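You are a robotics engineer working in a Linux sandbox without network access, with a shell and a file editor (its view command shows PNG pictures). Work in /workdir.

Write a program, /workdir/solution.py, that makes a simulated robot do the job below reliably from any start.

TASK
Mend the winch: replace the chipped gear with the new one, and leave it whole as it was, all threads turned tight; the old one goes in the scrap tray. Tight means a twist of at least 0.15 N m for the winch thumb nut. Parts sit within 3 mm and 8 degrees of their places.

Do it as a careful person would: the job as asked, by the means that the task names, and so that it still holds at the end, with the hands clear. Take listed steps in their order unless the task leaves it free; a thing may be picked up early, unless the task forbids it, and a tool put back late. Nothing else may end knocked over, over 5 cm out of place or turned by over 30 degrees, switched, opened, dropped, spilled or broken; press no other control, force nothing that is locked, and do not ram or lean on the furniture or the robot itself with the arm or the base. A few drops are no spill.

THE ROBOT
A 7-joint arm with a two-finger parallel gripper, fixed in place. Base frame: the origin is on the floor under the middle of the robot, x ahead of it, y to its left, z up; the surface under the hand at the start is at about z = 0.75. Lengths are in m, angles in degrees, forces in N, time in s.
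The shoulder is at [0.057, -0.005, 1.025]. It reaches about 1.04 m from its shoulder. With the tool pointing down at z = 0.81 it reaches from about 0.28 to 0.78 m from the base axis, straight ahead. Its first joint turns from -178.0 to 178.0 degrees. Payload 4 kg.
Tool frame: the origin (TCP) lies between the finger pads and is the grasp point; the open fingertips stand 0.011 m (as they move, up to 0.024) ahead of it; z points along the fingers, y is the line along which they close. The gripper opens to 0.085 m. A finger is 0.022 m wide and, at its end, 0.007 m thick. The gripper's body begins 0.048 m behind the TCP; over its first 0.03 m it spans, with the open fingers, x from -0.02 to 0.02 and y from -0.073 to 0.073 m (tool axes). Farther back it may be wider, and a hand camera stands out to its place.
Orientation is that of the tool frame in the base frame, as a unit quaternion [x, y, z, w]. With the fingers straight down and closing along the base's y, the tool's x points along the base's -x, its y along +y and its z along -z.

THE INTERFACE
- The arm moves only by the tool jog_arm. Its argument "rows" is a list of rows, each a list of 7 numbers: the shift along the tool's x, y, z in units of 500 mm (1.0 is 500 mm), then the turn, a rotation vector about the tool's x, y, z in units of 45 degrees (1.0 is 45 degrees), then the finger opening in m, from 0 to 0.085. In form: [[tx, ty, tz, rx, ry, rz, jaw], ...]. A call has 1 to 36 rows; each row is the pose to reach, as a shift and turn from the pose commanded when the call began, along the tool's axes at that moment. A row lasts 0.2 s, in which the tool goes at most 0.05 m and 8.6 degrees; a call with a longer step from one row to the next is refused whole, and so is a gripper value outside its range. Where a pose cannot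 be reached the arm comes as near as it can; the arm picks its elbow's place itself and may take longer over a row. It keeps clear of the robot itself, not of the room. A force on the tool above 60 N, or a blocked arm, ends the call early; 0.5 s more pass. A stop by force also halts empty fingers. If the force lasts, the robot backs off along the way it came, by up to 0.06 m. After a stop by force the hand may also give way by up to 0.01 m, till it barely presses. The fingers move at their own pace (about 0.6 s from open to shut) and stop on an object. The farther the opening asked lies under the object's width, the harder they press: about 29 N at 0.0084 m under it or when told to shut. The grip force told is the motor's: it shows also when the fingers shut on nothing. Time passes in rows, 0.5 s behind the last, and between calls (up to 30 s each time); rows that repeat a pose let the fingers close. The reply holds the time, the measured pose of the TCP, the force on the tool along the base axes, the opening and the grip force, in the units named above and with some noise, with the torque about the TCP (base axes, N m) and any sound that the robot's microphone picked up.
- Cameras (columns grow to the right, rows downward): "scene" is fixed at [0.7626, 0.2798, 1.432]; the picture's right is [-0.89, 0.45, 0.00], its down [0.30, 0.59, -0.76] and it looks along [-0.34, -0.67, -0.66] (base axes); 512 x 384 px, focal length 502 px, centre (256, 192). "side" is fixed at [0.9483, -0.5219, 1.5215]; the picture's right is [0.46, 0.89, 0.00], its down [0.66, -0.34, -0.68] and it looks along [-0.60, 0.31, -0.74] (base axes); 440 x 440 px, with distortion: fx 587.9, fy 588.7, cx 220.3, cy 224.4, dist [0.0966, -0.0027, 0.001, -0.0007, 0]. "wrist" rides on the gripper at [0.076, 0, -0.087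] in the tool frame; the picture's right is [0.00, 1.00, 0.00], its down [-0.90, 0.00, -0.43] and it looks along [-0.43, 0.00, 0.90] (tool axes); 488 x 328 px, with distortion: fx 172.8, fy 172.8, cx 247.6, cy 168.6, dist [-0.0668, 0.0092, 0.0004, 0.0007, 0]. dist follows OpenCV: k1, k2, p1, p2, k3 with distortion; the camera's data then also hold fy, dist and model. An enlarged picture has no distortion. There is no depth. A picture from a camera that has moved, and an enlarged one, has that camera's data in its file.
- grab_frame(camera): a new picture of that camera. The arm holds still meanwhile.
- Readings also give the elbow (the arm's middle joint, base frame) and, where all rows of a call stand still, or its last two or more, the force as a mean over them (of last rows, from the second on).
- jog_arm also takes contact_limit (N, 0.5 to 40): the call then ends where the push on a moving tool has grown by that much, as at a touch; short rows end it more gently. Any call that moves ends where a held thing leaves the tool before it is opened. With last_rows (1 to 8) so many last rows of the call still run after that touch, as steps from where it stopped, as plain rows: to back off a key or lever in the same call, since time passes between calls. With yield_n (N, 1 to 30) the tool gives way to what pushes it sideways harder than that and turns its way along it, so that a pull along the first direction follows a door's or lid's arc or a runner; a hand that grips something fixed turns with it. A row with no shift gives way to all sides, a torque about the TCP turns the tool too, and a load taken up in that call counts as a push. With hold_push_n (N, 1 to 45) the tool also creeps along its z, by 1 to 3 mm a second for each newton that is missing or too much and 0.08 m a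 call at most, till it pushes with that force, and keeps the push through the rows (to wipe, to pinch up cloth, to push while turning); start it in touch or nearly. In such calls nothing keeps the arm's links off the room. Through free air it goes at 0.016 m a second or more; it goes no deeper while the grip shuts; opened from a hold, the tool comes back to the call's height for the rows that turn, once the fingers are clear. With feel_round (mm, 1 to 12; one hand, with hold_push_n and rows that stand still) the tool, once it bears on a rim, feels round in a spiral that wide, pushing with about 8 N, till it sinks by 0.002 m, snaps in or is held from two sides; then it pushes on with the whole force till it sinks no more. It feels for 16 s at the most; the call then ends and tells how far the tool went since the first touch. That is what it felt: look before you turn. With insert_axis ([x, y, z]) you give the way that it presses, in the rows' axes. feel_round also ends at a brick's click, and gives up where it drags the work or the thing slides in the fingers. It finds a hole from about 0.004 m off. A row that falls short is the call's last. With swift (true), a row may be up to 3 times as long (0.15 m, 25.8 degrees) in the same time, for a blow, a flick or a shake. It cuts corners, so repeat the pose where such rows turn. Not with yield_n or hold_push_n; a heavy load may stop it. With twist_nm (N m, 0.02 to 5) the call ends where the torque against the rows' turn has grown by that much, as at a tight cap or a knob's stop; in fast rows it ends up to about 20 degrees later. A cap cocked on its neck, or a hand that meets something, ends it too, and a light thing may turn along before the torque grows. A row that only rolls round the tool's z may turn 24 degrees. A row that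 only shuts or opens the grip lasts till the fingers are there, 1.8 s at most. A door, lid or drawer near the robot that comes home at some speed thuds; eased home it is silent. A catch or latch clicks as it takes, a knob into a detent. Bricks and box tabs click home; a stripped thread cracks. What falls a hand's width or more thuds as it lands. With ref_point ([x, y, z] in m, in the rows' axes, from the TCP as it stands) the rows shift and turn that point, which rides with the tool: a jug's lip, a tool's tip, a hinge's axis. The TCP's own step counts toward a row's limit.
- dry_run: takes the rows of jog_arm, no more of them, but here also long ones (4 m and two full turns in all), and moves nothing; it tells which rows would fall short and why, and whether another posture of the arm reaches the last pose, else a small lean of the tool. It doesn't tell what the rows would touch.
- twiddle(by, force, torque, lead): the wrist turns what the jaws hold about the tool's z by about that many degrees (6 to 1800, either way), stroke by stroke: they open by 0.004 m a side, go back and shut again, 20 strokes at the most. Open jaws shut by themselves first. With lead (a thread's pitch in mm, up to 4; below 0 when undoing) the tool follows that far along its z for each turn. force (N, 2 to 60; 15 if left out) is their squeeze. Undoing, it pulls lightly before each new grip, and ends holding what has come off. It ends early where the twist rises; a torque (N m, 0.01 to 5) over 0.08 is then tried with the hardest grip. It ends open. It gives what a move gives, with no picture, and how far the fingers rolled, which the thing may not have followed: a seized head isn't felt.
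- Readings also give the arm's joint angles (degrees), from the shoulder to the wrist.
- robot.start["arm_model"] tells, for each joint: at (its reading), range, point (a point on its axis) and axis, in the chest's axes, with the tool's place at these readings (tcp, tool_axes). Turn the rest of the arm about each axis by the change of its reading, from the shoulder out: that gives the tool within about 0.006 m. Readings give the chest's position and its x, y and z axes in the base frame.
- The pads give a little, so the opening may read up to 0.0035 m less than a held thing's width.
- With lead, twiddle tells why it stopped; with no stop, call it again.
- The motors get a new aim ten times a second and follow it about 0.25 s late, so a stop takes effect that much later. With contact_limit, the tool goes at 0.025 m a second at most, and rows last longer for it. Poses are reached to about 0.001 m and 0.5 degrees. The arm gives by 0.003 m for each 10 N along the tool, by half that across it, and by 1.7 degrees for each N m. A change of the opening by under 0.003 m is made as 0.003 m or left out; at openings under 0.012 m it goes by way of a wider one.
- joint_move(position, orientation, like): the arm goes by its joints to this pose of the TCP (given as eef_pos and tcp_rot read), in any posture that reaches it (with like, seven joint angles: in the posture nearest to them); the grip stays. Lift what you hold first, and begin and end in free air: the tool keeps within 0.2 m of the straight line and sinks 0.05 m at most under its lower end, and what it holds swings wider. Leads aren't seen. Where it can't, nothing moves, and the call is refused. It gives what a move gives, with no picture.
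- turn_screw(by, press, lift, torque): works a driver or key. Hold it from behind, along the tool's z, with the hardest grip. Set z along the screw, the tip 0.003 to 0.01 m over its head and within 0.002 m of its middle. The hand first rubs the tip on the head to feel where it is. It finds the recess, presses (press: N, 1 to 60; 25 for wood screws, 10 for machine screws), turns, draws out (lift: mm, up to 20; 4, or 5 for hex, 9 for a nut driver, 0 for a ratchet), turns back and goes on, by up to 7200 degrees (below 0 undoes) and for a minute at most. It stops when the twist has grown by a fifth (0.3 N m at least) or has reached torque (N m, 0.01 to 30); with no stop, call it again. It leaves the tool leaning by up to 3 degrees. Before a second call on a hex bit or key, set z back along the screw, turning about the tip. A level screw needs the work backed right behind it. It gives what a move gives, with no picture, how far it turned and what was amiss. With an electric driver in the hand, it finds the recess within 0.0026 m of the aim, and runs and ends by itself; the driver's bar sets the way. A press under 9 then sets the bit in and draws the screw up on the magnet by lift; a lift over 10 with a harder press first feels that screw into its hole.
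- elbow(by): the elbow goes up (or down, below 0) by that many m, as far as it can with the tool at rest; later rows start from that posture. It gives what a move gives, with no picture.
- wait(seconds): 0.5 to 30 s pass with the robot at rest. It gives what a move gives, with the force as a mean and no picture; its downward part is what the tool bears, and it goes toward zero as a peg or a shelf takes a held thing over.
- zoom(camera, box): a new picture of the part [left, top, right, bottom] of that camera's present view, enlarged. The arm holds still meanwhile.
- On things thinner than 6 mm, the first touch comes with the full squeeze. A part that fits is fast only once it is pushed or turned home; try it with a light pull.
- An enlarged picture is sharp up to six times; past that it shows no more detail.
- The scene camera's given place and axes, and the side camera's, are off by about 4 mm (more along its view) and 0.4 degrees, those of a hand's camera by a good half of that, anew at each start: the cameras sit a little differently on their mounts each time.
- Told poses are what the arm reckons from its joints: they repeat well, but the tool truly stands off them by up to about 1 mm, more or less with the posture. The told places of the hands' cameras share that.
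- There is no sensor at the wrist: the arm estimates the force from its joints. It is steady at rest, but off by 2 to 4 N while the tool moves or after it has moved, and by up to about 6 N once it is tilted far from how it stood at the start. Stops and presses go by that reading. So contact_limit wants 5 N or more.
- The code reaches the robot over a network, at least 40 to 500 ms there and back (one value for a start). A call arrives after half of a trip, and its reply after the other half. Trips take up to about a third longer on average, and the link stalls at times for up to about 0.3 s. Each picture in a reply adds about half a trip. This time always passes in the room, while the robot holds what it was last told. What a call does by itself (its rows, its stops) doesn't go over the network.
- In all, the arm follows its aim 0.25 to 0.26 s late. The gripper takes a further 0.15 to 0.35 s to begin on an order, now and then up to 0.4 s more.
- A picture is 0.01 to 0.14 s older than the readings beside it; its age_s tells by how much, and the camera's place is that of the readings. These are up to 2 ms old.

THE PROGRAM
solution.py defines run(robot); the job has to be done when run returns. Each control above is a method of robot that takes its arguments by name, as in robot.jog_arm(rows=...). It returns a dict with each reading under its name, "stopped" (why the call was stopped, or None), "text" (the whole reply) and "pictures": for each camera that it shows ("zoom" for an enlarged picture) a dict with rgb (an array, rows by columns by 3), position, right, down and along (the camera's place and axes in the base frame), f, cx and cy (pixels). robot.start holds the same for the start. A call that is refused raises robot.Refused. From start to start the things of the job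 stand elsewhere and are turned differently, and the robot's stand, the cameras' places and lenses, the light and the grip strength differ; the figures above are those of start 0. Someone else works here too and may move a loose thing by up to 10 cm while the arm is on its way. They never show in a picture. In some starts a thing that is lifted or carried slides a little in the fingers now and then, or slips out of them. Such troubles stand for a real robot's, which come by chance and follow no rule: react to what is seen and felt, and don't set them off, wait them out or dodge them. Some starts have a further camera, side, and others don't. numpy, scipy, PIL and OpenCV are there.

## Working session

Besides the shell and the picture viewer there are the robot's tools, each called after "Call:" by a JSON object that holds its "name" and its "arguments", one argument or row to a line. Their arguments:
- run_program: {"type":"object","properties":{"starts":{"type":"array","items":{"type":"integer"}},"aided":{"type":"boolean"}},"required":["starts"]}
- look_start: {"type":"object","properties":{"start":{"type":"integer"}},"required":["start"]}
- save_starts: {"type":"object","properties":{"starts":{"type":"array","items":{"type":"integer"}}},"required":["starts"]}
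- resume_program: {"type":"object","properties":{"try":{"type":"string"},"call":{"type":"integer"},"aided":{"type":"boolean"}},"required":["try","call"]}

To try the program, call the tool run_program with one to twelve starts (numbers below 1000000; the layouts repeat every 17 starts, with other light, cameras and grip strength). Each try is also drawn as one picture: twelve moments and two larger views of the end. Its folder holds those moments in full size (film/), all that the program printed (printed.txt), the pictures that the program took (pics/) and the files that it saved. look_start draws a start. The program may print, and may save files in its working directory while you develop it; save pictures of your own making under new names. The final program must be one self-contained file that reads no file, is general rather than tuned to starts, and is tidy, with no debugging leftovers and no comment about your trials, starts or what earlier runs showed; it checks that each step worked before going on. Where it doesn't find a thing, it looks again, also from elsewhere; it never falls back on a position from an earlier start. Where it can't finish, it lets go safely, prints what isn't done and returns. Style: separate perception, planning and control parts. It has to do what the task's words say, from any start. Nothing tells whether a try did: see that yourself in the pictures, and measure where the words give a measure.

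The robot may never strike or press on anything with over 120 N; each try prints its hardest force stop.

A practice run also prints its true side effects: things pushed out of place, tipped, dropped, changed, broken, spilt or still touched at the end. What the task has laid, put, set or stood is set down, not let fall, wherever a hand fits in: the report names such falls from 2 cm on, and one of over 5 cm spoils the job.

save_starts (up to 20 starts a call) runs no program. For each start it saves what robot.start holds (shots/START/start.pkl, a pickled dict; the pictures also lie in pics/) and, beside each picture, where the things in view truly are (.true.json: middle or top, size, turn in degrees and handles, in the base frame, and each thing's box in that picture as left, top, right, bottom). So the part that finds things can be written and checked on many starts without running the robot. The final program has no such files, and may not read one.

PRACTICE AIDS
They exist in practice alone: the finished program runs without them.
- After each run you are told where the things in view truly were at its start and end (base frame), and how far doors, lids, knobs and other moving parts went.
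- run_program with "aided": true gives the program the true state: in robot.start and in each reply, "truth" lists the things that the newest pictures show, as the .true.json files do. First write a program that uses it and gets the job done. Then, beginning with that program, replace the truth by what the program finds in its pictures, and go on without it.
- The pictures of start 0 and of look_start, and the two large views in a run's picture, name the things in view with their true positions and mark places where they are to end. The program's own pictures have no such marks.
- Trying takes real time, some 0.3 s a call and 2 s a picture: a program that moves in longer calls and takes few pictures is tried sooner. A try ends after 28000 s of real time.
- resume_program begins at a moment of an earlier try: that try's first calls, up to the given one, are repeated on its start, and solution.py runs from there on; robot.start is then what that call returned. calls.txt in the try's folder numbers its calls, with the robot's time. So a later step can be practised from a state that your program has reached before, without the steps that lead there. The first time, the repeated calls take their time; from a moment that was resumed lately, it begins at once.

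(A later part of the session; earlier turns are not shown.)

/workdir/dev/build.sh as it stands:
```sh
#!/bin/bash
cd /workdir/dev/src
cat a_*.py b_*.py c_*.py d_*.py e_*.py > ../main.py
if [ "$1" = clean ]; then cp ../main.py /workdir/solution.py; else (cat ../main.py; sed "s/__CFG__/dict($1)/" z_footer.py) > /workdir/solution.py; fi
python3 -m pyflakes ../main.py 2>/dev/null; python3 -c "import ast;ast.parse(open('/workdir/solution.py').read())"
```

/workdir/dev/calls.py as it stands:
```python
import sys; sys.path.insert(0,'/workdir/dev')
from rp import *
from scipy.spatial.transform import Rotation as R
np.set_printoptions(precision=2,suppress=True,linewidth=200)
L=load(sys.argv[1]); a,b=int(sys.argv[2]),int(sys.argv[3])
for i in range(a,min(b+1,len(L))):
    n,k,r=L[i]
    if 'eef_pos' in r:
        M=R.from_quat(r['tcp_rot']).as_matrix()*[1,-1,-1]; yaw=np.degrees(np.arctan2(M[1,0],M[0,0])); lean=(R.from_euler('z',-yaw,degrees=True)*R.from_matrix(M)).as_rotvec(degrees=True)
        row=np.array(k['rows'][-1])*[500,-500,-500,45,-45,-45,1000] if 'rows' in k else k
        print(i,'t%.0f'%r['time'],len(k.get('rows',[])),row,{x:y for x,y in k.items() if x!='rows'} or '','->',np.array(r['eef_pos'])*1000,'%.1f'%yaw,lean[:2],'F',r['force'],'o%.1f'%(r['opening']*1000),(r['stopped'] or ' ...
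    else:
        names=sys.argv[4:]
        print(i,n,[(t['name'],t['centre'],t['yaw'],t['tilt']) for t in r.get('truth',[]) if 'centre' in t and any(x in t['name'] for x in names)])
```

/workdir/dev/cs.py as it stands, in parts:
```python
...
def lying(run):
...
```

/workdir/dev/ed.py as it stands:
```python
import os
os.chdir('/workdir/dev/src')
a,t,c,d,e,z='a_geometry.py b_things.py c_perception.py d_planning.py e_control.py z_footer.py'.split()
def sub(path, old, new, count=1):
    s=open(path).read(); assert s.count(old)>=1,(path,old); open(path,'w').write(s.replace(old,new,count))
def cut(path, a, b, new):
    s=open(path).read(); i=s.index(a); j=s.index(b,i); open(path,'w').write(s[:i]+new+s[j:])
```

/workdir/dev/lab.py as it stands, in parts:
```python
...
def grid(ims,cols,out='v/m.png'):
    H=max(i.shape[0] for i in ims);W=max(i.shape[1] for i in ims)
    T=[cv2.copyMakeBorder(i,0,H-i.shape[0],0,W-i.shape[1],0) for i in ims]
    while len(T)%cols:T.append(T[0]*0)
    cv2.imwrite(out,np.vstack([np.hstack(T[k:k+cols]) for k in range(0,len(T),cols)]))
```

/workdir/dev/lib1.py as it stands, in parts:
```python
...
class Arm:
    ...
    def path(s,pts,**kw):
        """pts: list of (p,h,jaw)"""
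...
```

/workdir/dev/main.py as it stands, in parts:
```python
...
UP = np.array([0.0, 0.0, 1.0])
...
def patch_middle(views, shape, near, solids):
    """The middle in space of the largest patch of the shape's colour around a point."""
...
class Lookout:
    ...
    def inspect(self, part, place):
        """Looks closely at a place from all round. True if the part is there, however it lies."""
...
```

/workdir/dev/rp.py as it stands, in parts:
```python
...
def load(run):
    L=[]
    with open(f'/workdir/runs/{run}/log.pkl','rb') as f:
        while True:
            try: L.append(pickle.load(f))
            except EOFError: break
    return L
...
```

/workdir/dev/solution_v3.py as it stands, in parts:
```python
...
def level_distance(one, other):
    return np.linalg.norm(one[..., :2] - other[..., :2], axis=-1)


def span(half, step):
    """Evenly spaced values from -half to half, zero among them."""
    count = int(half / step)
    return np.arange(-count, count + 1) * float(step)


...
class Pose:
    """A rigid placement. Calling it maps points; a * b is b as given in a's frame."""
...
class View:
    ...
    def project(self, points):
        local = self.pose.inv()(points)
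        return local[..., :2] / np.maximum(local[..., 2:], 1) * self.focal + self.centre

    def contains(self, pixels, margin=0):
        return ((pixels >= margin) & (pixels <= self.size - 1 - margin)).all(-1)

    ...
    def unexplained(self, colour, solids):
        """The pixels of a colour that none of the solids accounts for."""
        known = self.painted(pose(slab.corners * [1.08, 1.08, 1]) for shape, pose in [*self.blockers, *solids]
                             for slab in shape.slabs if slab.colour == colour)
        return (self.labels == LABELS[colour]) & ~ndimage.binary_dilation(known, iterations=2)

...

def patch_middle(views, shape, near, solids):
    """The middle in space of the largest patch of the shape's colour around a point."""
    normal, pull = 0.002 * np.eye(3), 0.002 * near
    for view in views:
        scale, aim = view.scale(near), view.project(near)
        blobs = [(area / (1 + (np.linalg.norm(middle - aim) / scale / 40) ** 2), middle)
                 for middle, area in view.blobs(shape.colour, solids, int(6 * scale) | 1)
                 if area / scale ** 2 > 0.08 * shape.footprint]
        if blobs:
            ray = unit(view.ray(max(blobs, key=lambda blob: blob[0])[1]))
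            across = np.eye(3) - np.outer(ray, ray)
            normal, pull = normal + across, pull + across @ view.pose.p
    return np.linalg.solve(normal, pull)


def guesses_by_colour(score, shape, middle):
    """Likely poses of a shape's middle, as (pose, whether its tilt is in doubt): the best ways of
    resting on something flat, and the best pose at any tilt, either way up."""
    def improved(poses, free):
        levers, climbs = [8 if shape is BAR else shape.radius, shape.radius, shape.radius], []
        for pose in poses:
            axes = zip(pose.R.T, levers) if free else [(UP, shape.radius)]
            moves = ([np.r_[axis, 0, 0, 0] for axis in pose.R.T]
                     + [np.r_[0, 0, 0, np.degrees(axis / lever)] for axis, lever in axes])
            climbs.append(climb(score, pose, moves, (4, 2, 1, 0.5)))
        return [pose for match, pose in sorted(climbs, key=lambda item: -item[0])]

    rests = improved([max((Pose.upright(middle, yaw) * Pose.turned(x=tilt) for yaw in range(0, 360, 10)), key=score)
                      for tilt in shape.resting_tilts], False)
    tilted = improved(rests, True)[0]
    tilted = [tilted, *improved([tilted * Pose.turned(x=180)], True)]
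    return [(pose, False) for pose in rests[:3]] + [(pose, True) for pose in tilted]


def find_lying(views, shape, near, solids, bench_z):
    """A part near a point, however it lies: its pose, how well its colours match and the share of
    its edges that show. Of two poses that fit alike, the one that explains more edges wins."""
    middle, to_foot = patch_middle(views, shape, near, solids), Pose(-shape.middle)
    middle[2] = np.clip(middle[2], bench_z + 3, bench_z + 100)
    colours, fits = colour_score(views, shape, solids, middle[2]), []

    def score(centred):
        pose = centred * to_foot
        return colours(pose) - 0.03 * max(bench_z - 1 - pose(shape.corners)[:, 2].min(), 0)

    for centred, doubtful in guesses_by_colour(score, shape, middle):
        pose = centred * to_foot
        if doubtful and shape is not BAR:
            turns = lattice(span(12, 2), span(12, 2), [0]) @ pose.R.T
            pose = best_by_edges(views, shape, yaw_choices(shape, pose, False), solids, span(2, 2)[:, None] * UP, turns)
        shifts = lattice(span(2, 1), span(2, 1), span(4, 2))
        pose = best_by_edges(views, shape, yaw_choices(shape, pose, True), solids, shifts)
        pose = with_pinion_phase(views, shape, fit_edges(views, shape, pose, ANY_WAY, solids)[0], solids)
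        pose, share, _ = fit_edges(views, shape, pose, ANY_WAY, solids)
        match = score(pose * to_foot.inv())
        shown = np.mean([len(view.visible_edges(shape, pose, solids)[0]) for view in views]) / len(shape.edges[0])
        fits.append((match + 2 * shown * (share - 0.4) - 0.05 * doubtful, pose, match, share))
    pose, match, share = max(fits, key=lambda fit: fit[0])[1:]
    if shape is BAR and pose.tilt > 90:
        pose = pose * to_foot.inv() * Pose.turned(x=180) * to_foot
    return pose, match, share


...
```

```bash
cd /workdir && grep -n "" runs/031_start29/full.txt | sed 's/  */ /g' | cut -c1-210 | sed -n '18,75p'; echo ...; grep -n "" runs/031_start29/full.txt | sed 's/  */ /g' | cut -c1-210 | sed -n '/Done: fit the bridge/,$p' | head -24
```

```text
18: 72/212s nudge -> 5.00 (0.0s)
19: 72/212s plan_parking -> <[ 381.2 -413.9 776.2] yaw 96.5 lean [0. 0.]> (0.3s)
20: ! injected drop at [88.88 80.6 27.4 ]
21: 76/220s press -> 0.78 (0.0s)
22: 79/225s pinpoint NUT -> <[ 380.8 -415. 749.5] yaw 1.8 lean [0. 0.]> 0.88 (0.1s)
23:Done: take off the first thumb nut
24: 79/225s plan_grasp second thumb nut -> Grasp(<[ 219.9 -495.2 852.4] yaw 0.5 lean [0. 0.]> 26 True) (0.0s)
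25: 81/229s pinpoint NUT -> <[ 219.7 -494.7 825.6] yaw 1.1 lean [-0. 0.]> 0.95 (0.1s)
26: 81/229s plan_grasp second thumb nut -> Grasp(<[ 219.7 -494.7 852.4] yaw 0.5 lean [0. 0.]> 26 True) (0.0s)
27: 110/336s nudge -> 4.30 (0.0s)
28: 110/336s plan_parking -> <[ 231.2 -415.1 776.3] yaw 84.0 lean [0. 0.]> (0.2s)
29: ! injected drop at [-60.82 79.8 62.5 ]
30:Trouble while trying to take off the second thumb nut: the part has slipped out of the fingers
31: 130/374s find_lying NUT near [ 229. -417. 762.] TRUE [ 381. -416. 757.] t0 y51.0 [ 230. -416. 757.] t0 y73.0 -> <[ 229.5 -415.5 750.2] yaw 28.6 lean [-0.6 0.6]> 0.88 0.78 (2.8s)
32:Done: take off the second thumb nut
33: 130/374s plan_grasp bridge bar -> Grasp(<[ 291.9 -494.6 841.2] yaw 0.5 lean [0. 0.]> 20 True) (0.0s)
34: 132/380s pinpoint BAR -> <[ 291.7 -494.3 815.5] yaw 0.5 lean [-0. 0.]> 1.00 (0.2s)
35: 132/380s plan_grasp bridge bar -> Grasp(<[ 291.7 -494.3 841.2] yaw 0.5 lean [0. 0.]> 20 True) (0.0s)
36: 141/394s plan_parking -> <[ 441.5 -453.4 775.6] yaw 90.5 lean [0. 0.]> (0.2s)
37: ! injected drop at [103.48 28.6 123. ]
38:Trouble while trying to take off the bridge bar: the part has slipped out of the fingers
39: 161/431s find_lying BAR near [ 331. -431. 762.] TRUE [ 327. -428. 781.] t18 y-88.0 -> <[ 272.2 -441.7 799.2] yaw -3.7 lean [84.6 -5.6]> 0.25 0.32 (8.8s)
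40: 169/454s find_lying BAR near [ 267. -434. 762.] TRUE [ 327. -428. 781.] t18 y-88.0 -> <[ 327. -428.4 776.3] yaw 92.7 lean [ 1.2 18.2]> 0.84 0.94 (9.6s)
41: 177/478s find_lying BAR near [ 327. -427. 781.] TRUE [ 327. -428. 781.] t18 y-88.0 -> <[ 271.5 -448.8 822.4] yaw 175.3 lean [-87.3 3.6]> 0.26 0.29 (10.0s)
42: 185/503s find_lying BAR near [ 522. -325. 762.] TRUE [ 327. -428. 781.] t18 y-88.0 -> <[ 396.2 -349.4 879.1] yaw 9.6 lean [-18. -0.6]> 0.23 0.17 (7.8s)
43: 201/541s find_lying BAR near [ 315. -434. 762.] TRUE [ 327. -428. 781.] t18 y-88.0 -> <[ 274.4 -450.2 792.6] yaw -9.0 lean [-89. 0.4]> 0.26 0.29 (9.6s)
44: 209/565s find_lying BAR near [ 361. -433. 762.] TRUE [ 327. -428. 781.] t18 y-88.0 -> <[ 327.1 -429.2 776.5] yaw 92.5 lean [ 2.6 18.2]> 0.87 0.95 (9.3s)
45: 217/588s find_lying BAR near [ 327. -428. 781.] TRUE [ 327. -428. 781.] t18 y-88.0 -> <[ 267.2 -448.4 817.7] yaw 171.8 lean [ 4.5 -0. ]> 0.25 0.28 (10.3s)
46: 225/613s find_lying BAR near [ 318. -502. 762.] TRUE [ 327. -428. 781.] t18 y-88.0 -> <[ 327.1 -429. 776.3] yaw 93.0 lean [-0.7 18.2]> 0.80 0.94 (9.5s)
47: 233/637s find_lying BAR near [ 327. -427. 781.] TRUE [ 327. -428. 781.] t18 y-88.0 -> <[ 274. -449.6 814.2] yaw 172.3 lean [-87.7 -0.7]> 0.26 0.25 (10.2s)
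48: 249/679s find_lying BAR near [ 377. -424. 762.] TRUE [ 327. -428. 781.] t18 y-88.0 -> <[ 327.3 -429.3 776.1] yaw 92.8 lean [ 0.7 18.2]> 0.85 0.86 (9.2s)
49: 257/703s find_lying BAR near [ 327. -428. 781.] TRUE [ 327. -428. 781.] t18 y-88.0 -> <[ 269. -449.3 821.4] yaw 170.2 lean [-2.3 -0. ]> 0.23 0.28 (9.8s)
50: 265/726s find_lying BAR near [ 343. -440. 762.] TRUE [ 327. -428. 781.] t18 y-88.0 -> <[ 254.7 -448.1 782. ] yaw -2.5 lean [-9.9 -0.9]> 0.25 0.33 (8.8s)
51: 273/750s find_lying BAR near [ 442. -629. 762.] TRUE [ 327. -428. 781.] t18 y-88.0 -> <[ 443. -607.5 790.4] yaw -26.5 lean [79.8 30.8]> 0.22 0.30 (9.9s)
52: 289/790s find_lying BAR near [ 213. -434. 762.] TRUE [ 327. -428. 781.] t18 y-88.0 -> <[ 286.2 -456.5 834.5] yaw -68.4 lean [ 1.9 -0.6]> 0.22 0.30 (10.5s)
53: 297/816s find_lying BAR near [ 546. -616. 762.] TRUE [ 327. -428. 781.] t18 y-88.0 -> <[ 397.2 -603.7 812.8] yaw 148.9 lean [-72.9 -41.5]> 0.28 0.36 (10.0s)
54: 313/857s find_lying BAR near [ 423. -610. 762.] TRUE [ 327. -428. 781.] t18 y-88.0 -> <[ 396. -603.1 795.8] yaw 170.7 lean [-85.4 -5.3]> 0.20 0.30 (11.4s)
55:Trouble while trying to take off the bridge bar: the bridge bar is nowhere to be seen
56: 329/897s find_lying BAR near [ 331. -432. 762.] TRUE [ 327. -428. 781.] t18 y-88.0 -> <[ 268.1 -407.5 797.4] yaw 171.1 lean [-6. -1.]> 0.27 0.23 (9.7s)
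57: 337/921s find_lying BAR near [ 270. -429. 762.] TRUE [ 327. -428. 781.] t18 y-88.0 -> <[ 327.1 -428.5 776.1] yaw 92.7 lean [ 1.4 18.2]> 0.86 0.93 (9.8s)
58: 345/945s find_lying BAR near [ 327. -427. 781.] TRUE [ 327. -428. 781.] t18 y-88.0 -> <[ 264.1 -449. 820.7] yaw 173.8 lean [-89.5 2. ]> 0.26 0.26 (10.1s)
59: 353/970s find_lying BAR near [ 524. -327. 762.] TRUE [ 327. -428. 781.] t18 y-88.0 -> <[ 400. -354.2 872.5] yaw 9.7 lean [-21. -2.]> 0.25 0.15 (8.5s)
60: 369/1010s find_lying BAR near [ 315. -435. 762.] TRUE [ 327. -428. 781.] t18 y-88.0 -> <[ 277.5 -444.6 797.4] yaw 171.3 lean [-87.3 -1. ]> 0.25 0.33 (10.5s)
61: 377/1035s find_lying BAR near [ 361. -435. 762.] TRUE [ 327. -428. 781.] t18 y-88.0 -> <[ 327.2 -429.1 775.9] yaw 92.5 lean [ 2.4 18.1]> 0.87 0.93 (9.9s)
62: 385/1059s find_lying BAR near [ 327. -428. 781.] TRUE [ 327. -428. 781.] t18 y-88.0 -> <[ 278.3 -448.7 789.3] yaw -3.0 lean [-4.5 1.9]> 0.23 0.28 (10.7s)
63: 393/1084s find_lying BAR near [ 319. -502. 762.] TRUE [ 327. -428. 781.] t18 y-88.0 -> <[ 294.1 -433.2 760.5] yaw 165.2 lean [-4.5 -2.4]> 0.25 0.26 (9.8s)
64: 409/1124s find_lying BAR near [ 377. -423. 762.] TRUE [ 327. -428. 781.] t18 y-88.0 -> <[ 323.6 -430. 766.3] yaw 89.4 lean [10.9 4. ]> 0.71 0.41 (9.5s)
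65: 417/1148s find_lying BAR near [ 325. -430. 771.] TRUE [ 327. -428. 781.] t18 y-88.0 -> <[ 265.8 -449.6 817.6] yaw 172.6 lean [2.4 0.4]> 0.26 0.29 (9.5s)
66: 425/1172s find_lying BAR near [ 349. -458. 762.] TRUE [ 327. -428. 781.] t18 y-88.0 -> <[ 327. -429. 776.1] yaw 92.7 lean [ 1.6 18.2]> 0.84 0.98 (9.3s)
67: 433/1194s find_lying BAR near [ 327. -427. 781.] TRUE [ 327. -428. 781.] t18 y-88.0 -> <[ 271.6 -454.2 817.9] yaw 174.5 lean [ 2.6 -0.6]> 0.25 0.29 (11.0s)
68: 449/1236s find_lying BAR near [ 212. -432. 762.] TRUE [ 327. -428. 781.] t18 y-88.0 -> <[ 275. -443.2 837.7] yaw 110.9 lean [-1.8 -1.2]> 0.22 0.30 (11.7s)
69: 457/1263s find_lying BAR near [ 550. -620. 762.] TRUE [ 327. -428. 781.] t18 y-88.0 -> <[ 371.6 -611.8 801.6] yaw -178.0 lean [-67. -6.4]> 0.29 0.25 (10.7s)
70:Trouble while trying to take off the bridge bar: the bridge bar is nowhere to be seen
71: 481/1319s find_lying BAR near [ 331. -431. 762.] TRUE [ 327. -428. 781.] t18 y-88.0 -> <[ 255.2 -450.2 793.9] yaw -2.7 lean [-60. 5.]> 0.25 0.28 (10.7s)
72: 489/1344s find_lying BAR near [ 268. -431. 762.] TRUE [ 327. -428. 781.] t18 y-88.0 -> <[ 327.1 -428.4 776.2] yaw 92.6 lean [ 1.7 18.2]> 0.84 0.93 (11.0s)
73: 497/1369s find_lying BAR near [ 327. -427. 781.] TRUE [ 327. -428. 781.] t18 y-88.0 -> <[ 268.8 -458.8 816.9] yaw 168.8 lean [89.4 5.9]> 0.25 0.29 (10.9s)
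74: 505/1396s find_lying BAR near [ 525. -323. 762.] TRUE [ 327. -428. 781.] t18 y-88.0 -> <[ 386.9 -345.2 859.1] yaw -165.7 lean [-51.4 2.2]> 0.25 0.24 (8.0s)
75: 521/1434s find_lying BAR near [ 315. -433. 762.] TRUE [ 327. -428. 781.] t18 y-88.0 -> <[ 279.3 -441. 793.8] yaw -9.8 lean [87.8 0.7]> 0.24 0.30 (9.9s)
...
169:Done: fit the bridge bar
170: 1024/2722s plan_grasp first thumb nut -> Grasp(<[ 390.7 -413.8 776.3] yaw 30.5 lean [0. 0.]> 26 True) (0.0s)
171: 1026/2724s pinpoint NUT -> <[ 390.7 -413.9 749.5] yaw 42.1 lean [-0. -0.]> 0.89 (0.1s)
172: 1026/2724s plan_grasp first thumb nut -> Grasp(<[ 390.7 -413.9 776.3] yaw 30.5 lean [0. 0.]> 26 True) (0.0s)
173: 1034/2738s measure_grip NUT <[ -0.6 0. -27.1] yaw 11.6 lean [0. 0.]> -> <[ -0.1 -0.9 -26. ] yaw 11.7 lean [ 0.6 -2. ]> 0.97 (0.2s)
174: ! injected drop at [ 72.88 3.1 108.4 ]
175: 1038/2751s press -> 0.91 (0.0s)
176: ! call 1041 jog_arm None thud
177:Trouble while trying to screw the first thumb nut on tight: the fingers could not turn the first thumb nut
178: 1092/2857s find_lying NUT near [ 266. -768. 762.] TRUE [ 134. -147. 59.] t90 y150.0 [ 230. -416. 757.] t0 y73.0 -> <[ 272.8 -730.6 809.6] yaw 16.1 lean [ 80.9 -13. ]> 0.56 0.45 (3.1s)
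179: 1100/2874s find_lying NUT near [ 274. -739. 811.] TRUE [ 134. -147. 59.] t90 y150.0 [ 230. -416. 757.] t0 y73.0 -> <[ 273.3 -747.8 795.2] yaw 158.0 lean [91.7 2.4]> 0.60 0.34 (3.1s)
180: 1108/2892s find_lying NUT near [ 287. -761. 762.] TRUE [ 134. -147. 59.] t90 y150.0 [ 230. -416. 757.] t0 y73.0 -> <[ 274.8 -748.9 789.2] yaw 151.2 lean [100.6 33.2]> 0.60 0.32 (3.1s)
181: 1116/2911s find_lying NUT near [ 230. -776. 762.] TRUE [ 134. -147. 59.] t90 y150.0 [ 230. -416. 757.] t0 y73.0 -> <[ 273.9 -731.6 811.9] yaw 2.1 lean [89.1 -1.1]> 0.59 0.39 (2.8s)
182: 1124/2928s find_lying NUT near [ 274. -740. 812.] TRUE [ 134. -147. 59.] t90 y150.0 [ 230. -416. 757.] t0 y73.0 -> <[ 271.5 -746.8 797.8] yaw 161.6 lean [89.6 -0.4]> 0.59 0.35 (3.0s)
183:Trouble while trying to screw the first thumb nut on tight: the first thumb nut is nowhere to be seen
184: 1172/3023s find_lying NUT near [ 226. -773. 762.] TRUE [ 134. -147. 59.] t90 y150.0 [ 230. -416. 757.] t0 y73.0 -> <[ 273.2 -732.4 810.2] yaw -3.6 lean [87.9 1.3]> 0.59 0.39 (3.0s)
185: 1180/3040s find_lying NUT near [ 273. -741. 811.] TRUE [ 134. -147. 59.] t90 y150.0 [ 230. -416. 757.] t0 y73.0 -> <[ 274.1 -746.1 806. ] yaw -153.8 lean [93. -0.4]> 0.53 0.43 (3.0s)
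186: 1188/3057s find_lying NUT near [ 287. -761. 762.] TRUE [ 134. -147. 59.] t90 y150.0 [ 230. -416. 757.] t0 y73.0 -> <[ 275. -747.1 804.7] yaw -160.9 lean [89.5 1.7]> 0.55 0.37 (3.0s)
187: 1196/3074s find_lying NUT near [ 272. -739. 805.] TRUE [ 134. -147. 59.] t90 y150.0 [ 230. -416. 757.] t0 y73.0 -> <[ 269.4 -745.5 802. ] yaw 161.7 lean [89.6 -0.1]> 0.57 0.33 (2.5s)
188: 1204/3091s find_lying NUT near [ 259. -767. 762.] TRUE [ 134. -147. 59.] t90 y150.0 [ 230. -416. 757.] t0 y73.0 -> <[ 268.3 -731.3 811.1] yaw -162.0 lean [-78.8 0.7]> 0.54 0.45 (3.0s)
189: 1212/3108s find_lying NUT near [ 271. -740. 813.] TRUE [ 134. -147. 59.] t90 y150.0 [ 230. -416. 757.] t0 y73.0 -> <[ 271.9 -746.7 805.8] yaw 164.9 lean [89.4 13.9]> 0.57 0.43 (2.9s)
190:Trouble while trying to screw the first thumb nut on tight: the first thumb nut is nowhere to be seen
191: 1260/3204s find_lying NUT near [ 235. -772. 762.] TRUE [ 134. -147. 59.] t90 y150.0 [ 230. -416. 757.] t0 y73.0 -> <[ 271.7 -749. 811.4] yaw 41.3 lean [-82.3 47.8]> 0.53 0.48 (2.8s)
192: 1268/3222s find_lying NUT near [ 270. -740. 811.] TRUE [ 134. -147. 59.] t90 y150.0 [ 230. -416. 757.] t0 y73.0 -> <[ 274.5 -747.4 807.4] yaw -169.2 lean [92.5 14.8]> 0.55 0.43 (2.9s)
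```

```bash
cd /workdir && python3 dev/calls.py 031_start29 1033 1046 thumb | cut -c1-260; cat dev/extract2.py dev/t11.py dev/cs.py
```

```text
1033 t2738 1 [0. 0. 0. 0. 0. 0. 0.]  -> [ 391.4 -414.4  776.6] 30.5 [-0.12 -0.44] F [1.0, 1.4, -0.3] o26.0 
1034 zoom [('winch thumb nut', [0.391, -0.415, 0.757], 54.0, 2), ('winch thumb nut', [0.23, -0.416, 0.757], 73.0, 0)]
1035 t2742 10 [-62.28 -53.61  95.16  -0.74   2.31  -6.98   0.  ]  -> [ 363.7 -492.8  871.8] 23.5 [-0.64  2.  ] F [1.7, -0.2, -0.6] o26.0 
1036 t2743 1 [ 0.72  0.03 -0.38  0.   -0.   -0.    0.  ]  -> [ 364.7 -492.1  870.8] 23.5 [-0.64  2.  ] F [0.3, 1.0, -1.0] o26.0 
1037 t2745 9 [  0.46   0.14 -13.06   0.    -0.    -0.    33.7 ]  -> [ 364.7 -491.5  857.9] 23.5 [-0.66  1.89] F [1.4, 0.4, 0.0] o33.6 
1038 t2751 1 [0 0 0 0 0 0 0]  -> [ 363.4 -488.   858.3] 23.5 [0.06 1.98] F [-1.7, 5.2, 1.8] o19.2 
1039 t2753 1 [ 0.   0.   0.   0.   0.   0.  39.7]  -> [ 363.4 -488.1  858.3] 23.4 [0.19 2.07] F [1.1, -1.0, -0.7] o39.5 
1040 t2755 5 [ 0.    0.    0.    0.    0.   73.24 39.7 ]  -> [ 364.6 -491.9  858.1] 96.8 [1.63 1.44] F [0.7, -0.9, -0.3] o39.5 
1041 t2756 1 [-2.    0.94 -0.33 -1.62 -1.45 -0.43 39.7 ]  -> [ 363.8 -494.   857.4] 96.2 [ 0.23 -0.26] F [1.3, 0.5, -0.6] o39.5 
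1042 t2762 15 [   0.    0.    0.   -0.   -0. -300.    0.]  -> [ 365.5 -495.7  858.5] 156.1 [0.22 0.63] F [4.2, -3.4, -0.6] o5.5 
1043 t2765 1 [ 0.   0.   0.   0.   0.   0.  39.7]  -> [ 365.5 -495.7  858.5] 155.9 [0.22 0.63] F [2.2, 0.3, -0.9] o40.1 
1044 t2767 6 [-0.01  0.   31.3  -0.22 -0.63 -0.   39.7 ]  -> [ 363.7 -494.1  889.1] 156.0 [-0.24 -0.52] F [1.3, 0.4, 0.4] o40.1 
1045 t2769 3 [46.23 25.99 70.09  0.28  0.5   9.57 85.  ]  -> [ 311.7 -499.4  959.6] 165.6 [-0.09 -0.24] F [2.0, -0.2, -0.1] o85.1 
1046 zoom [('winch thumb nut', [0.134, -0.147, 0.059], 150.0, 90), ('winch thumb nut', [0.23, -0.416, 0.757], 73.0, 0)]
"""stores find_lying cases of a run in plain form: dev/cases/L_RUN.pkl"""
import sys,os; sys.path.insert(0,'/workdir/dev')
from rp import *
for run in sys.argv[1:]:
    m,L,out=collect(run,['find_lying'])
    names={id(v):k for k,v in m.__dict__.items() if isinstance(v,m.Shape)}
    P=lambda p:(p.p,p.R)
    cases=[]
    for n,fn,a,k,res in out:
        vs=[]
        for v in a[0]:
            idx=max(i for i in range(n+1) if L[i][0]=='zoom' and np.array_equal(L[i][2]['pictures']['zoom']['rgb'],v.rgb))
            op=[L[i][2]['opening'] for i in range(idx) if 'opening' in L[i][2]][-1]*1000
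            vs.append(dict(pic=L[idx][2]['pictures']['zoom'],truth=L[idx][2].get('truth'),corr=P(v.told.inv()*v.pose),hand=P(v.hand),opening=op))
        cases.append(dict(n=n,run=run,views=vs,shape=names[id(a[1])],near=a[2],solids=[(names[id(s)],P(p)) for s,p in a[3]],z=a[4],res=(P(res[0]),*res[1:])))
    pickle.dump(cases,open(f'/workdir/dev/cases/L_{run}.pkl','wb')); print(run,len(cases))
import sys,time; sys.path.insert(0,'/workdir/dev')
from cs import *
verbose='-v' in sys.argv
if verbose:
    fe=main.fit_edges; k=[0]
    def spy(*a,**kw):
        r=fe(*a,**kw); k[0]+=1
        if k[0]%2==0: print('       ',fmt(r[0]),'%.2f'%r[1],'%.2f'%colour_score(a[0],a[1],a[4],r[0].p[2])(r[0]))
        return r
    main.fit_edges=spy
for arg in sys.argv[1:]:
    if arg=='-v': continue
    run,_,idx=arg.partition(':')
    C=lying(run)
    for i in (eval('['+idx+']') if idx else range(len(C))):
        c=C[i]; t=time.time(); p,m,s=main.find_lying(c['V'],c['S'],c['near'],c['solids'],c['z'])
        T=c['T']
        print(run,i,c['n'],c['shape'],fmt(p),'%.2f %.2f'%(m,s),'was %.2f %.2f'%c['res'][1:],'TRUE',T and (np.array(T['centre'])*1000,T['tilt']),'%.1fs'%(time.time()-t))
import sys,pickle; sys.path.insert(0,'/workdir/dev')
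import main; from main import *; from rp import overlay,load; from lab import *
np.set_printoptions(precision=2,suppress=True,linewidth=170)
def cases(run):
    out=[]
    for c in pickle.load(open(f'/workdir/dev/cases/{run}.pkl','rb')):
        v=View(c['pic'],Pose(*c['corr'])); v.hand=Pose(*c['hand'])
        v.blockers=[(hand_shape(round(c['opening'])),v.hand)]+[(getattr(main,s),Pose(*p)) for s,p in c['held']]
        c.update(view=v,S=getattr(main,c['shape']),guess=Pose(*c['guess']),solids=[(getattr(main,s),Pose(*p)) for s,p in c['solids']],pose=Pose(*c['res'][0]))
        out.append(c)
    return out
def lying(run):
    out=[]
    for c in pickle.load(open(f'/workdir/dev/cases/L_{run}.pkl','rb')):
        V=[]
        for w in c['views']:
            v=View(w['pic'],Pose(*w['corr'])); v.hand=Pose(*w['hand']); v.blockers=[(hand_shape(round(w['opening'])),v.hand)]; V.append(v)
        key={'GEAR':('new gear','chipped'),'DRUM':('drum',),'NUT':('thumb',),'BAR':('bridge',)}[c['shape']]
        T=[t for w in c['views'] for t in (w['truth'] or []) if 'tilt' in t and any(k in t['name'] for k in key)]
        T=min(T,key=lambda t:np.linalg.norm(np.array(t['centre'])*1000-c['near']),default=None)
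        c.update(V=V,S=getattr(main,c['shape']),solids=[(getattr(main,s),Pose(*p)) for s,p in c['solids']],pose=Pose(*c['res'][0]),T=T)
        out.append(c)
    return out
def fmt(x): return '<%s yaw %.1f tilt %.1f>'%(x.p.round(1),x.yaw,x.tilt)
```

```bash
cd /workdir && cat dev/rp.py dev/lab.py | head -80; timeout 570 python3 - <<'E'
import sys,os; sys.path.insert(0,'/workdir/dev')
from rp import *
import inspect
print(inspect.getsource(collect))
E
```

```text
"""replay a logged run with its own program; collects calls of perception functions"""
import pickle,sys,io,contextlib,numpy as np,cv2,types
def load(run):
    L=[]
    with open(f'/workdir/runs/{run}/log.pkl','rb') as f:
        while True:
            try: L.append(pickle.load(f))
            except EOFError: break
    return L
class Mock:
    class Refused(Exception): pass
    def __init__(s,L): s.L=L; s.start=L[0][2]; s.n=0
    def __getattr__(s,name):
        def call(**kw):
            s.n+=1
            if s.n>=len(s.L): raise StopIteration
            assert s.L[s.n][0]==name,(s.n,name,s.L[s.n][0])
            return s.L[s.n][2]
        return call
def collect(run,names):
    L=load(run); m=types.ModuleType('old'); exec(open(f'/workdir/runs/{run}/solution.py').read(),m.__dict__)
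    r=Mock(L); out=[]
    for n in names:
        def mk(n,f):
            def g(*a,**k):
                res=f(*a,**k); out.append((r.n,n,a,k,res)); return res
            return g
        m.__dict__[n]=mk(n,m.__dict__[n])
    with contextlib.redirect_stdout(io.StringIO()):
        try:
            import os,tempfile; old=os.getcwd(); os.chdir(tempfile.mkdtemp()); (m._run if hasattr(m,'_run') else m.run)(r); os.chdir(old)
        except StopIteration: pass
    return m,L,out
def overlay(view,shape,pose,solids=(),z=2):
    P,N=view.visible_edges(shape,pose,solids); u=view.project(P)
    off,cl=view.nearest_edges(u,N,max(0.5*view.scale(pose.p),1.5))[:2]
    im=cv2.resize(view.rgb[...,::-1],None,fx=z,fy=z,interpolation=cv2.INTER_CUBIC)
    for p,o,c in zip(u,off,cl): cv2.circle(im,tuple(np.round(((p+0.5)*z-0.5)*16).astype(int)),10,(255,255,0) if c>0.2 and abs(o)<1 else (255,0,255),-1,shift=4,lineType=cv2.LINE_AA)
    return im
import numpy as np,cv2
PAL=np.array([[0,0,0],[0,0,255],[0,128,255],[0,255,255],[0,200,0],[255,80,0],[255,255,255]],np.uint8)
def lab(v): return np.hstack([v.rgb[...,::-1],PAL[v.labels]])
def grid(ims,cols,out='v/m.png'):
    H=max(i.shape[0] for i in ims);W=max(i.shape[1] for i in ims)
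    T=[cv2.copyMakeBorder(i,0,H-i.shape[0],0,W-i.shape[1],0) for i in ims]
    while len(T)%cols:T.append(T[0]*0)
    cv2.imwrite(out,np.vstack([np.hstack(T[k:k+cols]) for k in range(0,len(T),cols)]))
def collect(run,names):
    L=load(run); m=types.ModuleType('old'); exec(open(f'/workdir/runs/{run}/solution.py').read(),m.__dict__)
    r=Mock(L); out=[]
    for n in names:
        def mk(n,f):
            def g(*a,**k):
                res=f(*a,**k); out.append((r.n,n,a,k,res)); return res
            return g
        m.__dict__[n]=mk(n,m.__dict__[n])
    with contextlib.redirect_stdout(io.StringIO()):
        try:
            import os,tempfile; old=os.getcwd(); os.chdir(tempfile.mkdtemp()); (m._run if hasattr(m,'_run') else m.run)(r); os.chdir(old)
        except StopIteration: pass
    return m,L,out
```

```bash
cd /workdir && cp runs/031_start29/log.pkl /tmp/log29_full.pkl && python3 - <<'E'
import sys,pickle; sys.path.insert(0,'/workdir/dev')
from rp import *
L=load('031_start29')[:275]
with open('/workdir/runs/031_start29/log.pkl','wb') as f:
    for x in L: pickle.dump(x,f)
E
timeout 500 python3 dev/extract2.py 031_start29; python3 - <<'E'
import sys; sys.path.insert(0,'/workdir/dev')
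from cs import *
C=lying('031_start29')
c=C[3]
print(c['n'],c['near'],patch_middle(c['V'],c['S'],c['near'],c['solids']))
grid([lab(v) for v in c['V']],1)
E
```

```text
031_start29 15
169 [ 266.97 -433.7   761.5 ] [ 307.33 -441.54  798.79]
```

View /workdir/v/m.png

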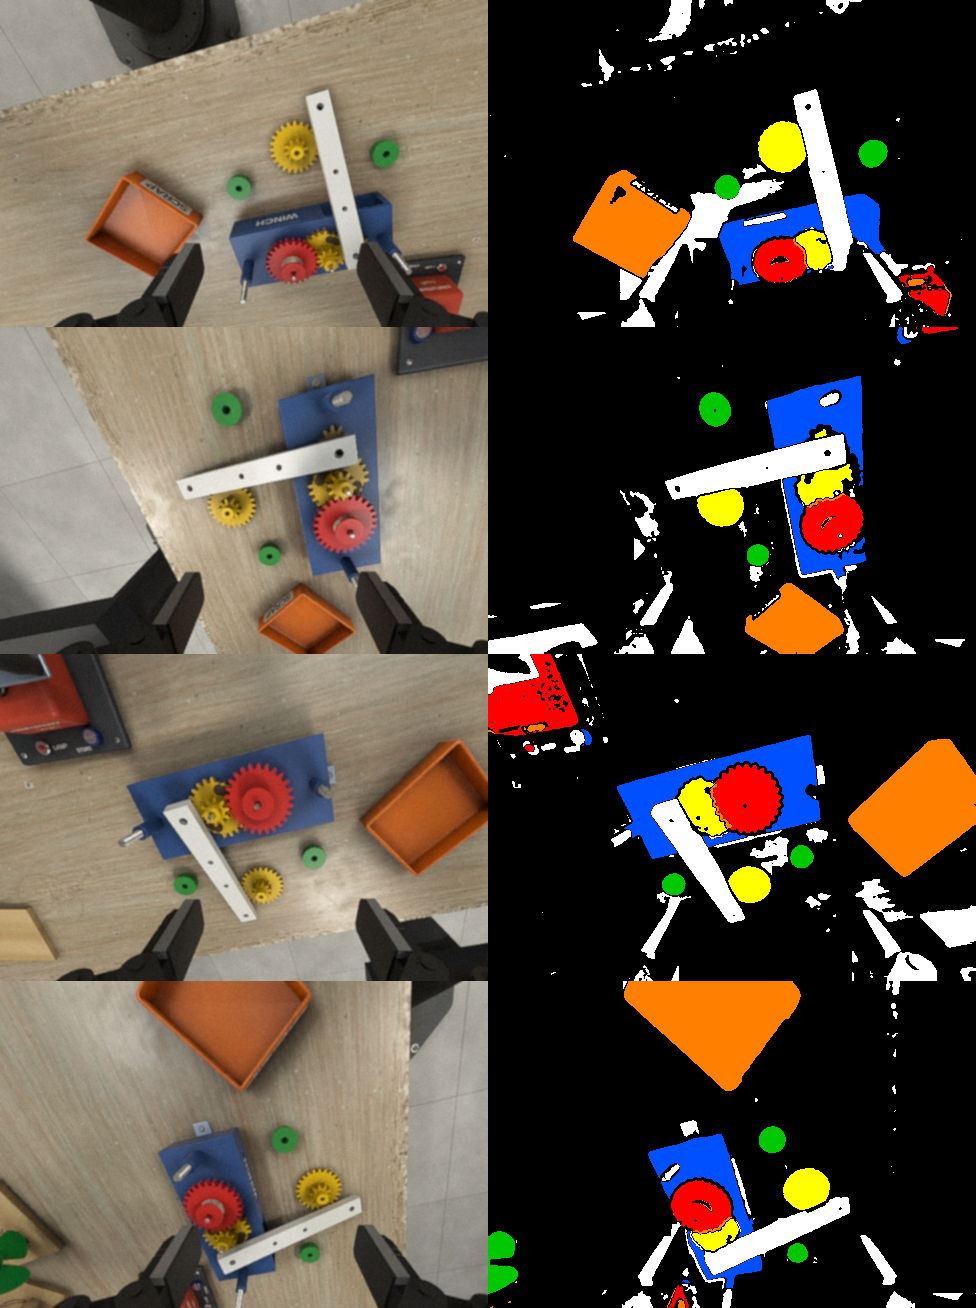

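```bash
cd /workdir && ls dev/cases/L_* && python3 - <<'E'
exec(open('/workdir/dev/ed.py').read())
cut(c,"def patch_middle(","def guesses_by_colour",'''def patch_middle(views, shape, near, solids, bench_z):
    """The middle of the largest body around a point that has the shape's colour in most views.
    Glare on the bench drops out, since it lies elsewhere in each."""
    across = span(shape.radius + 45, 3)
    points = np.stack(np.meshgrid(near[0] + across, near[1] + across, bench_z + np.arange(1.5, 100, 3)), -1)
    votes = np.zeros(points.shape[:-1], int)
    for view in views:
        pixels = view.project(points)
        columns, rows = np.moveaxis(np.clip(np.round(pixels), 0, view.size - 1).astype(int), -1, 0)
        votes += view.contains(pixels) & view.unexplained(shape.colour, solids)[rows, columns]
    bodies, count = ndimage.label(votes >= np.clip(votes.max(), 1, len(views) - 1))
    bodies = [(points[bodies == number], 4.0 ** votes[bodies == number]) for number in range(1, count + 1)]
    middles = [(weights.sum(), np.average(body, 0, weights)) for body, weights in bodies]
    return max(middles, key=lambda item: item[0] / (1 + (level_distance(item[1], near) / 40) ** 2), default=(0, near))[1]


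''')
sub(c,'''    middle, to_foot = patch_middle(views, shape, near, solids), Pose(-shape.middle)
    middle[2] = np.clip(middle[2], bench_z + 3, bench_z + 100)
''','''    middle, to_foot = patch_middle(views, shape, near, solids, bench_z), Pose(-shape.middle)
''')
E
dev/build.sh clean; cat > dev/t12.py <<'E'
import sys,time,glob,importlib.util; sys.path.insert(0,'/workdir/dev')
from cs import *
spec=importlib.util.spec_from_file_location('old','/workdir/dev/solution_v3.py'); old=importlib.util.module_from_spec(spec); spec.loader.exec_module(old)
for f in sorted(glob.glob('/workdir/dev/cases/L_*.pkl')):
    run=f.split('L_')[1][:-4]
    for i,c in enumerate(lying(run)):
        if c['T'] is None: continue
        good=c['res'][1]>0.5 and c['res'][1]+c['res'][2]>1.15
        ref=c['pose'](c['S'].middle) if good else np.array(c['T']['centre'])*1000
        if level_distance(ref,c['near'])>110: continue
        t=time.time(); m=patch_middle(c['V'],c['S'],c['near'],c['solids'],c['z']); t=time.time()-t
        o=old.patch_middle(c['V'],c['S'],c['near'],c['solids'])
        print(run[:3],run[9:],i,c['shape'],c['T']['tilt'],'' if good else 'BAD','new',(m-ref).round(),'old',(o-ref).round(),'%.1f'%t)
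E
python3 dev/t12.py
```

```text
dev/cases/L_021_start12.pkl
dev/cases/L_021_start13.pkl
dev/cases/L_022_start13.pkl
dev/cases/L_022_start15.pkl
dev/cases/L_023_start16.pkl
dev/cases/L_023_start18.pkl
dev/cases/L_031_start29.pkl
021 12 0 GEAR 0  new [ 0. -0.  8.] old [ 0.  0. -5.] 0.1
021 12 6 GEAR 0  new [ 0. -0.  8.] old [ 0.  0. -5.] 0.1
021 12 7 DRUM 0  new [1. 1. 6.] old [ 0.  0. -3.] 0.1
021 13 0 GEAR 0  new [ 0. -0.  8.] old [ 0. -0. -4.] 0.1
021 13 3 GEAR 0  new [0. 0. 8.] old [ 0.  0. -5.] 0.1
021 13 6 GEAR 0  new [0. 0. 8.] old [ 0.  0. -5.] 0.1
021 13 9 GEAR 0  new [0. 0. 8.] old [ 0.  0. -5.] 0.1
021 13 12 GEAR 0  new [0. 0. 8.] old [ 0.  0. -5.] 0.1
021 13 15 GEAR 0  new [0. 0. 8.] old [ 0.  0. -5.] 0.1
022 13 0 GEAR 0  new [ 0. -0. 11.] old [ 0. -0. -2.] 0.1
022 13 1 BAR 90  new [-1.  0.  7.] old [  1.  -2. -10.] 0.2
022 13 2 BAR 0  new [3. 1. 9.] old [  1.   1. -16.] 0.1
022 13 3 GEAR 132  new [-2. -0. -0.] old [-2. -0. -3.] 0.1
022 13 4 GEAR 0  new [-4. 11. 12.] old [ 0.  1. -1.] 0.1
022 13 5 GEAR 0  new [-0.  0. 11.] old [ 0. -0. -2.] 0.1
022 13 6 DRUM 180  new [-0.  1.  4.] old [ 0. -0. -2.] 0.1
022 13 7 DRUM 180  new [0. 0. 4.] old [ 0.  0. -3.] 0.1
022 13 8 DRUM 4  new [1. 0. 6.] old [-0.  0. -3.] 0.1
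022 13 9 DRUM 4  new [0. 0. 6.] old [ 0.  0. -3.] 0.1
022 13 10 BAR 180  new [ 1. -2.  9.] old [ -2.   5. -17.] 0.1
022 13 11 BAR 180  new [1. 2. 6.] old [ -6.  -6. -17.] 0.1
022 13 12 BAR 180  new [-0. -1.  9.] old [ -2.  -3. -16.] 0.1
022 13 13 NUT 90  new [-0. -0.  4.] old [-0. -0.  2.] 0.1
022 15 0 GEAR 0  new [ 0. -0. 11.] old [ 0.  0. -2.] 0.1
022 15 1 GEAR 132  new [ 2. -0.  0.] old [ 2. -0. -4.] 0.1
022 15 2 GEAR 0  new [-0.  2. 10.] old [ 0.  1. -3.] 0.1
022 15 3 DRUM 141  new [-2. -0.  2.] old [-1. -0. -3.] 0.1
022 15 4 DRUM 0  new [0. 0. 6.] old [ 0.  0. -3.] 0.1
022 15 5 BAR 176 BAD new [-0. 11.  7.] old [ 3. 16. 73.] 0.2
022 15 6 BAR 176  new [-1.  0.  8.] old [ 8. 22. 48.] 0.2
022 15 7 BAR 90 BAD new [-13. -61. -32.] old [-1. 56. 58.] 0.2
022 15 8 BAR 90 BAD new [ -9. -52. -22.] old [ 8. 54. 61.] 0.2
022 15 9 BAR 90 BAD new [ -71. -117.  -25.] old [ -7. -10.  22.] 0.2
022 15 11 BAR 90 BAD new [ 18. -19. -50.] old [-24.  69.  83.] 0.2
022 15 12 BAR 90 BAD new [ -1.  -6. -17.] old [-81.  48.  72.] 0.2
022 15 16 BAR 90 BAD new [ -7.   0. -45.] old [-18.   4.  40.] 0.2
022 15 18 BAR 90 BAD new [ -78. -145.  -48.] old [ 5. -6. 23.] 0.2
022 15 21 BAR 90 BAD new [  2.  -7. -46.] old [-30.  -2.  31.] 0.2
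022 15 22 BAR 90 BAD new [ -0.  -5. -47.] old [-36.  68.  83.] 0.2
022 15 28 BAR 90 BAD new [-13. -64. -26.] old [ 5. 54. 63.] 0.2
022 15 29 BAR 90 BAD new [ -78. -136.  -41.] old [ -7. -13.  23.] 0.2
022 15 31 BAR 90 BAD new [ 23. -25. -63.] old [-12.  71.  80.] 0.2
022 15 32 BAR 90 BAD new [ -4.  -0. -29.] old [-88.  50.  60.] 0.2
022 15 33 BAR 90 BAD new [ -4. -47. -17.] old [11. 55. 61.] 0.2
022 15 36 BAR 90 BAD new [ -5.  -0. -52.] old [-18.   5.  41.] 0.2
022 15 39 BAR 90 BAD new [ -80. -138.  -43.] old [ 6. -7. 23.] 0.2
022 15 42 BAR 90 BAD new [ -5.  -1. -51.] old [-38.  54.  66.] 0.2
022 15 46 BAR 90 BAD new [ -3.  -2. -52.] old [-34.  -1.  33.] 0.2
023 16 0 GEAR 0  new [ 0.  0. 11.] old [ 0.  0. -2.] 0.1
023 16 1 BAR 0  new [-2. -7. 14.] old [-20. -14.  24.] 0.3
023 16 2 GEAR 0  new [-0.  2.  8.] old [-0.  0. -1.] 0.1
023 16 3 GEAR 0  new [ 1. -0. -5.] old [ 1. -0. -1.] 0.1
023 16 4 GEAR 0  new [ 0. -0. -6.] old [ 1. -0. -1.] 0.1
023 16 5 GEAR 0  new [ 1. -0. -6.] old [ 1. -0. -1.] 0.1
023 16 6 GEAR 0  new [ 1. -0. -5.] old [ 1. -0. -1.] 0.1
023 16 7 GEAR 0  new [ 0. -0. -5.] old [ 2.  0. -1.] 0.1
023 18 0 GEAR 0  new [ 0.  0. 12.] old [ 0.  0. -2.] 0.1
023 18 1 BAR 0  new [-1. -5. 11.] old [ 2. -1.  3.] 0.2
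023 18 2 GEAR 24  new [-2. -2. 12.] old [-2. -1.  8.] 0.1
023 18 6 GEAR 24  new [-1.  0.  8.] old [-1.  1.  3.] 0.1
023 18 10 GEAR 24  new [-1.  0.  7.] old [-1.  1.  3.] 0.1
023 18 14 GEAR 24  new [-1. -0.  4.] old [-0. -0.  0.] 0.1
023 18 15 GEAR 132  new [-2. -1. -0.] old [-2. -1. -4.] 0.1
023 18 16 GEAR 0  new [ 1.  2. 10.] old [ 0.  1. -3.] 0.1
023 18 17 GEAR 0  new [ 0.  0. 11.] old [ 0.  0. -2.] 0.1
023 18 18 BAR 90  new [-2. -6.  7.] old [-3.  7. 29.] 0.1
023 18 19 BAR 90  new [-2. -6.  8.] old [ 1.  8. 26.] 0.1
023 18 20 BAR 90  new [-2. -6.  7.] old [ 0.  8. 26.] 0.1
023 18 21 BAR 90  new [-2. -6.  7.] old [ 0.  7. 24.] 0.2
031 29 0 GEAR 0  new [ 0. -0. 11.] old [ 0. -0. -2.] 0.1
031 29 1 NUT 0  new [-0.  0.  4.] old [-0.  0.  2.] 0.1
031 29 2 BAR 18 BAD new [ 1. -7.  1.] old [-29.  -7.  37.] 0.2
031 29 3 BAR 18  new [ 1. -6.  1.] old [-20. -15.  18.] 0.2
031 29 4 BAR 18 BAD new [ 1. -7.  1.] old [-22. -20.  42.] 0.2
031 29 6 BAR 18 BAD new [ 1. -7.  1.] old [-26. -14.  25.] 0.2
031 29 7 BAR 18  new [-0. -7.  1.] old [-13.  -8.   5.] 0.2
031 29 8 BAR 18 BAD new [ 1. -7.  1.] old [-29. -13.  53.] 0.2
031 29 9 BAR 18  new [  1. -15.   3.] old [-18.  -8.   7.] 0.2
031 29 10 BAR 18 BAD new [ 1. -7.  1.] old [-23. -18.  43.] 0.2
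031 29 11 BAR 18  new [-1. -8.  1.] old [-13.  -5.  12.] 0.2
031 29 12 BAR 18 BAD new [ 1. -7.  1.] old [-30. -12.  56.] 0.2
031 29 13 BAR 18 BAD new [-0. -7.  1.] old [-25.  -7.  32.] 0.2
```

```bash
cd /workdir && python3 - <<'E'
exec(open('/workdir/dev/ed.py').read())
sub(c,"middles = [(weights.sum(), np.average(body, 0, weights)) for body, weights in bodies]","middles = [(weights.sum(), np.average(body, 0, weights) - 6 * UP) for body, weights in bodies]")
sub(c,'''    Glare on the bench drops out, since it lies elsewhere in each."""''','''    Glare drops out, since it lies elsewhere in each. Seen from above, the body is somewhat too tall."""''')
E
dev/build.sh clean
export OMP_NUM_THREADS=1
(python3 dev/extract2.py 030_start26 024_start19 024_start20 031_start27 > /tmp/x1.txt 2>&1; python3 dev/t11.py 030_start26 024_start19 024_start20 031_start27 022_start13 > /tmp/r1.txt 2>&1) &
(python3 dev/extract2.py 024_start21 024_start22 031_start28 031_start30 > /tmp/x2.txt 2>&1; python3 dev/t11.py 031_start29 024_start21 024_start22 031_start28 031_start30 023_start16 023_start18 022_start15:0,1,2,3,4,5,6 021_start12 > /tmp/r2.txt 2>&1) &
wait; cat /tmp/x1.txt /tmp/x2.txt
```

```text
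Still running in the background as job /tmp/bash_jobs.1000/98c0454889e8 (pid 6291).
```

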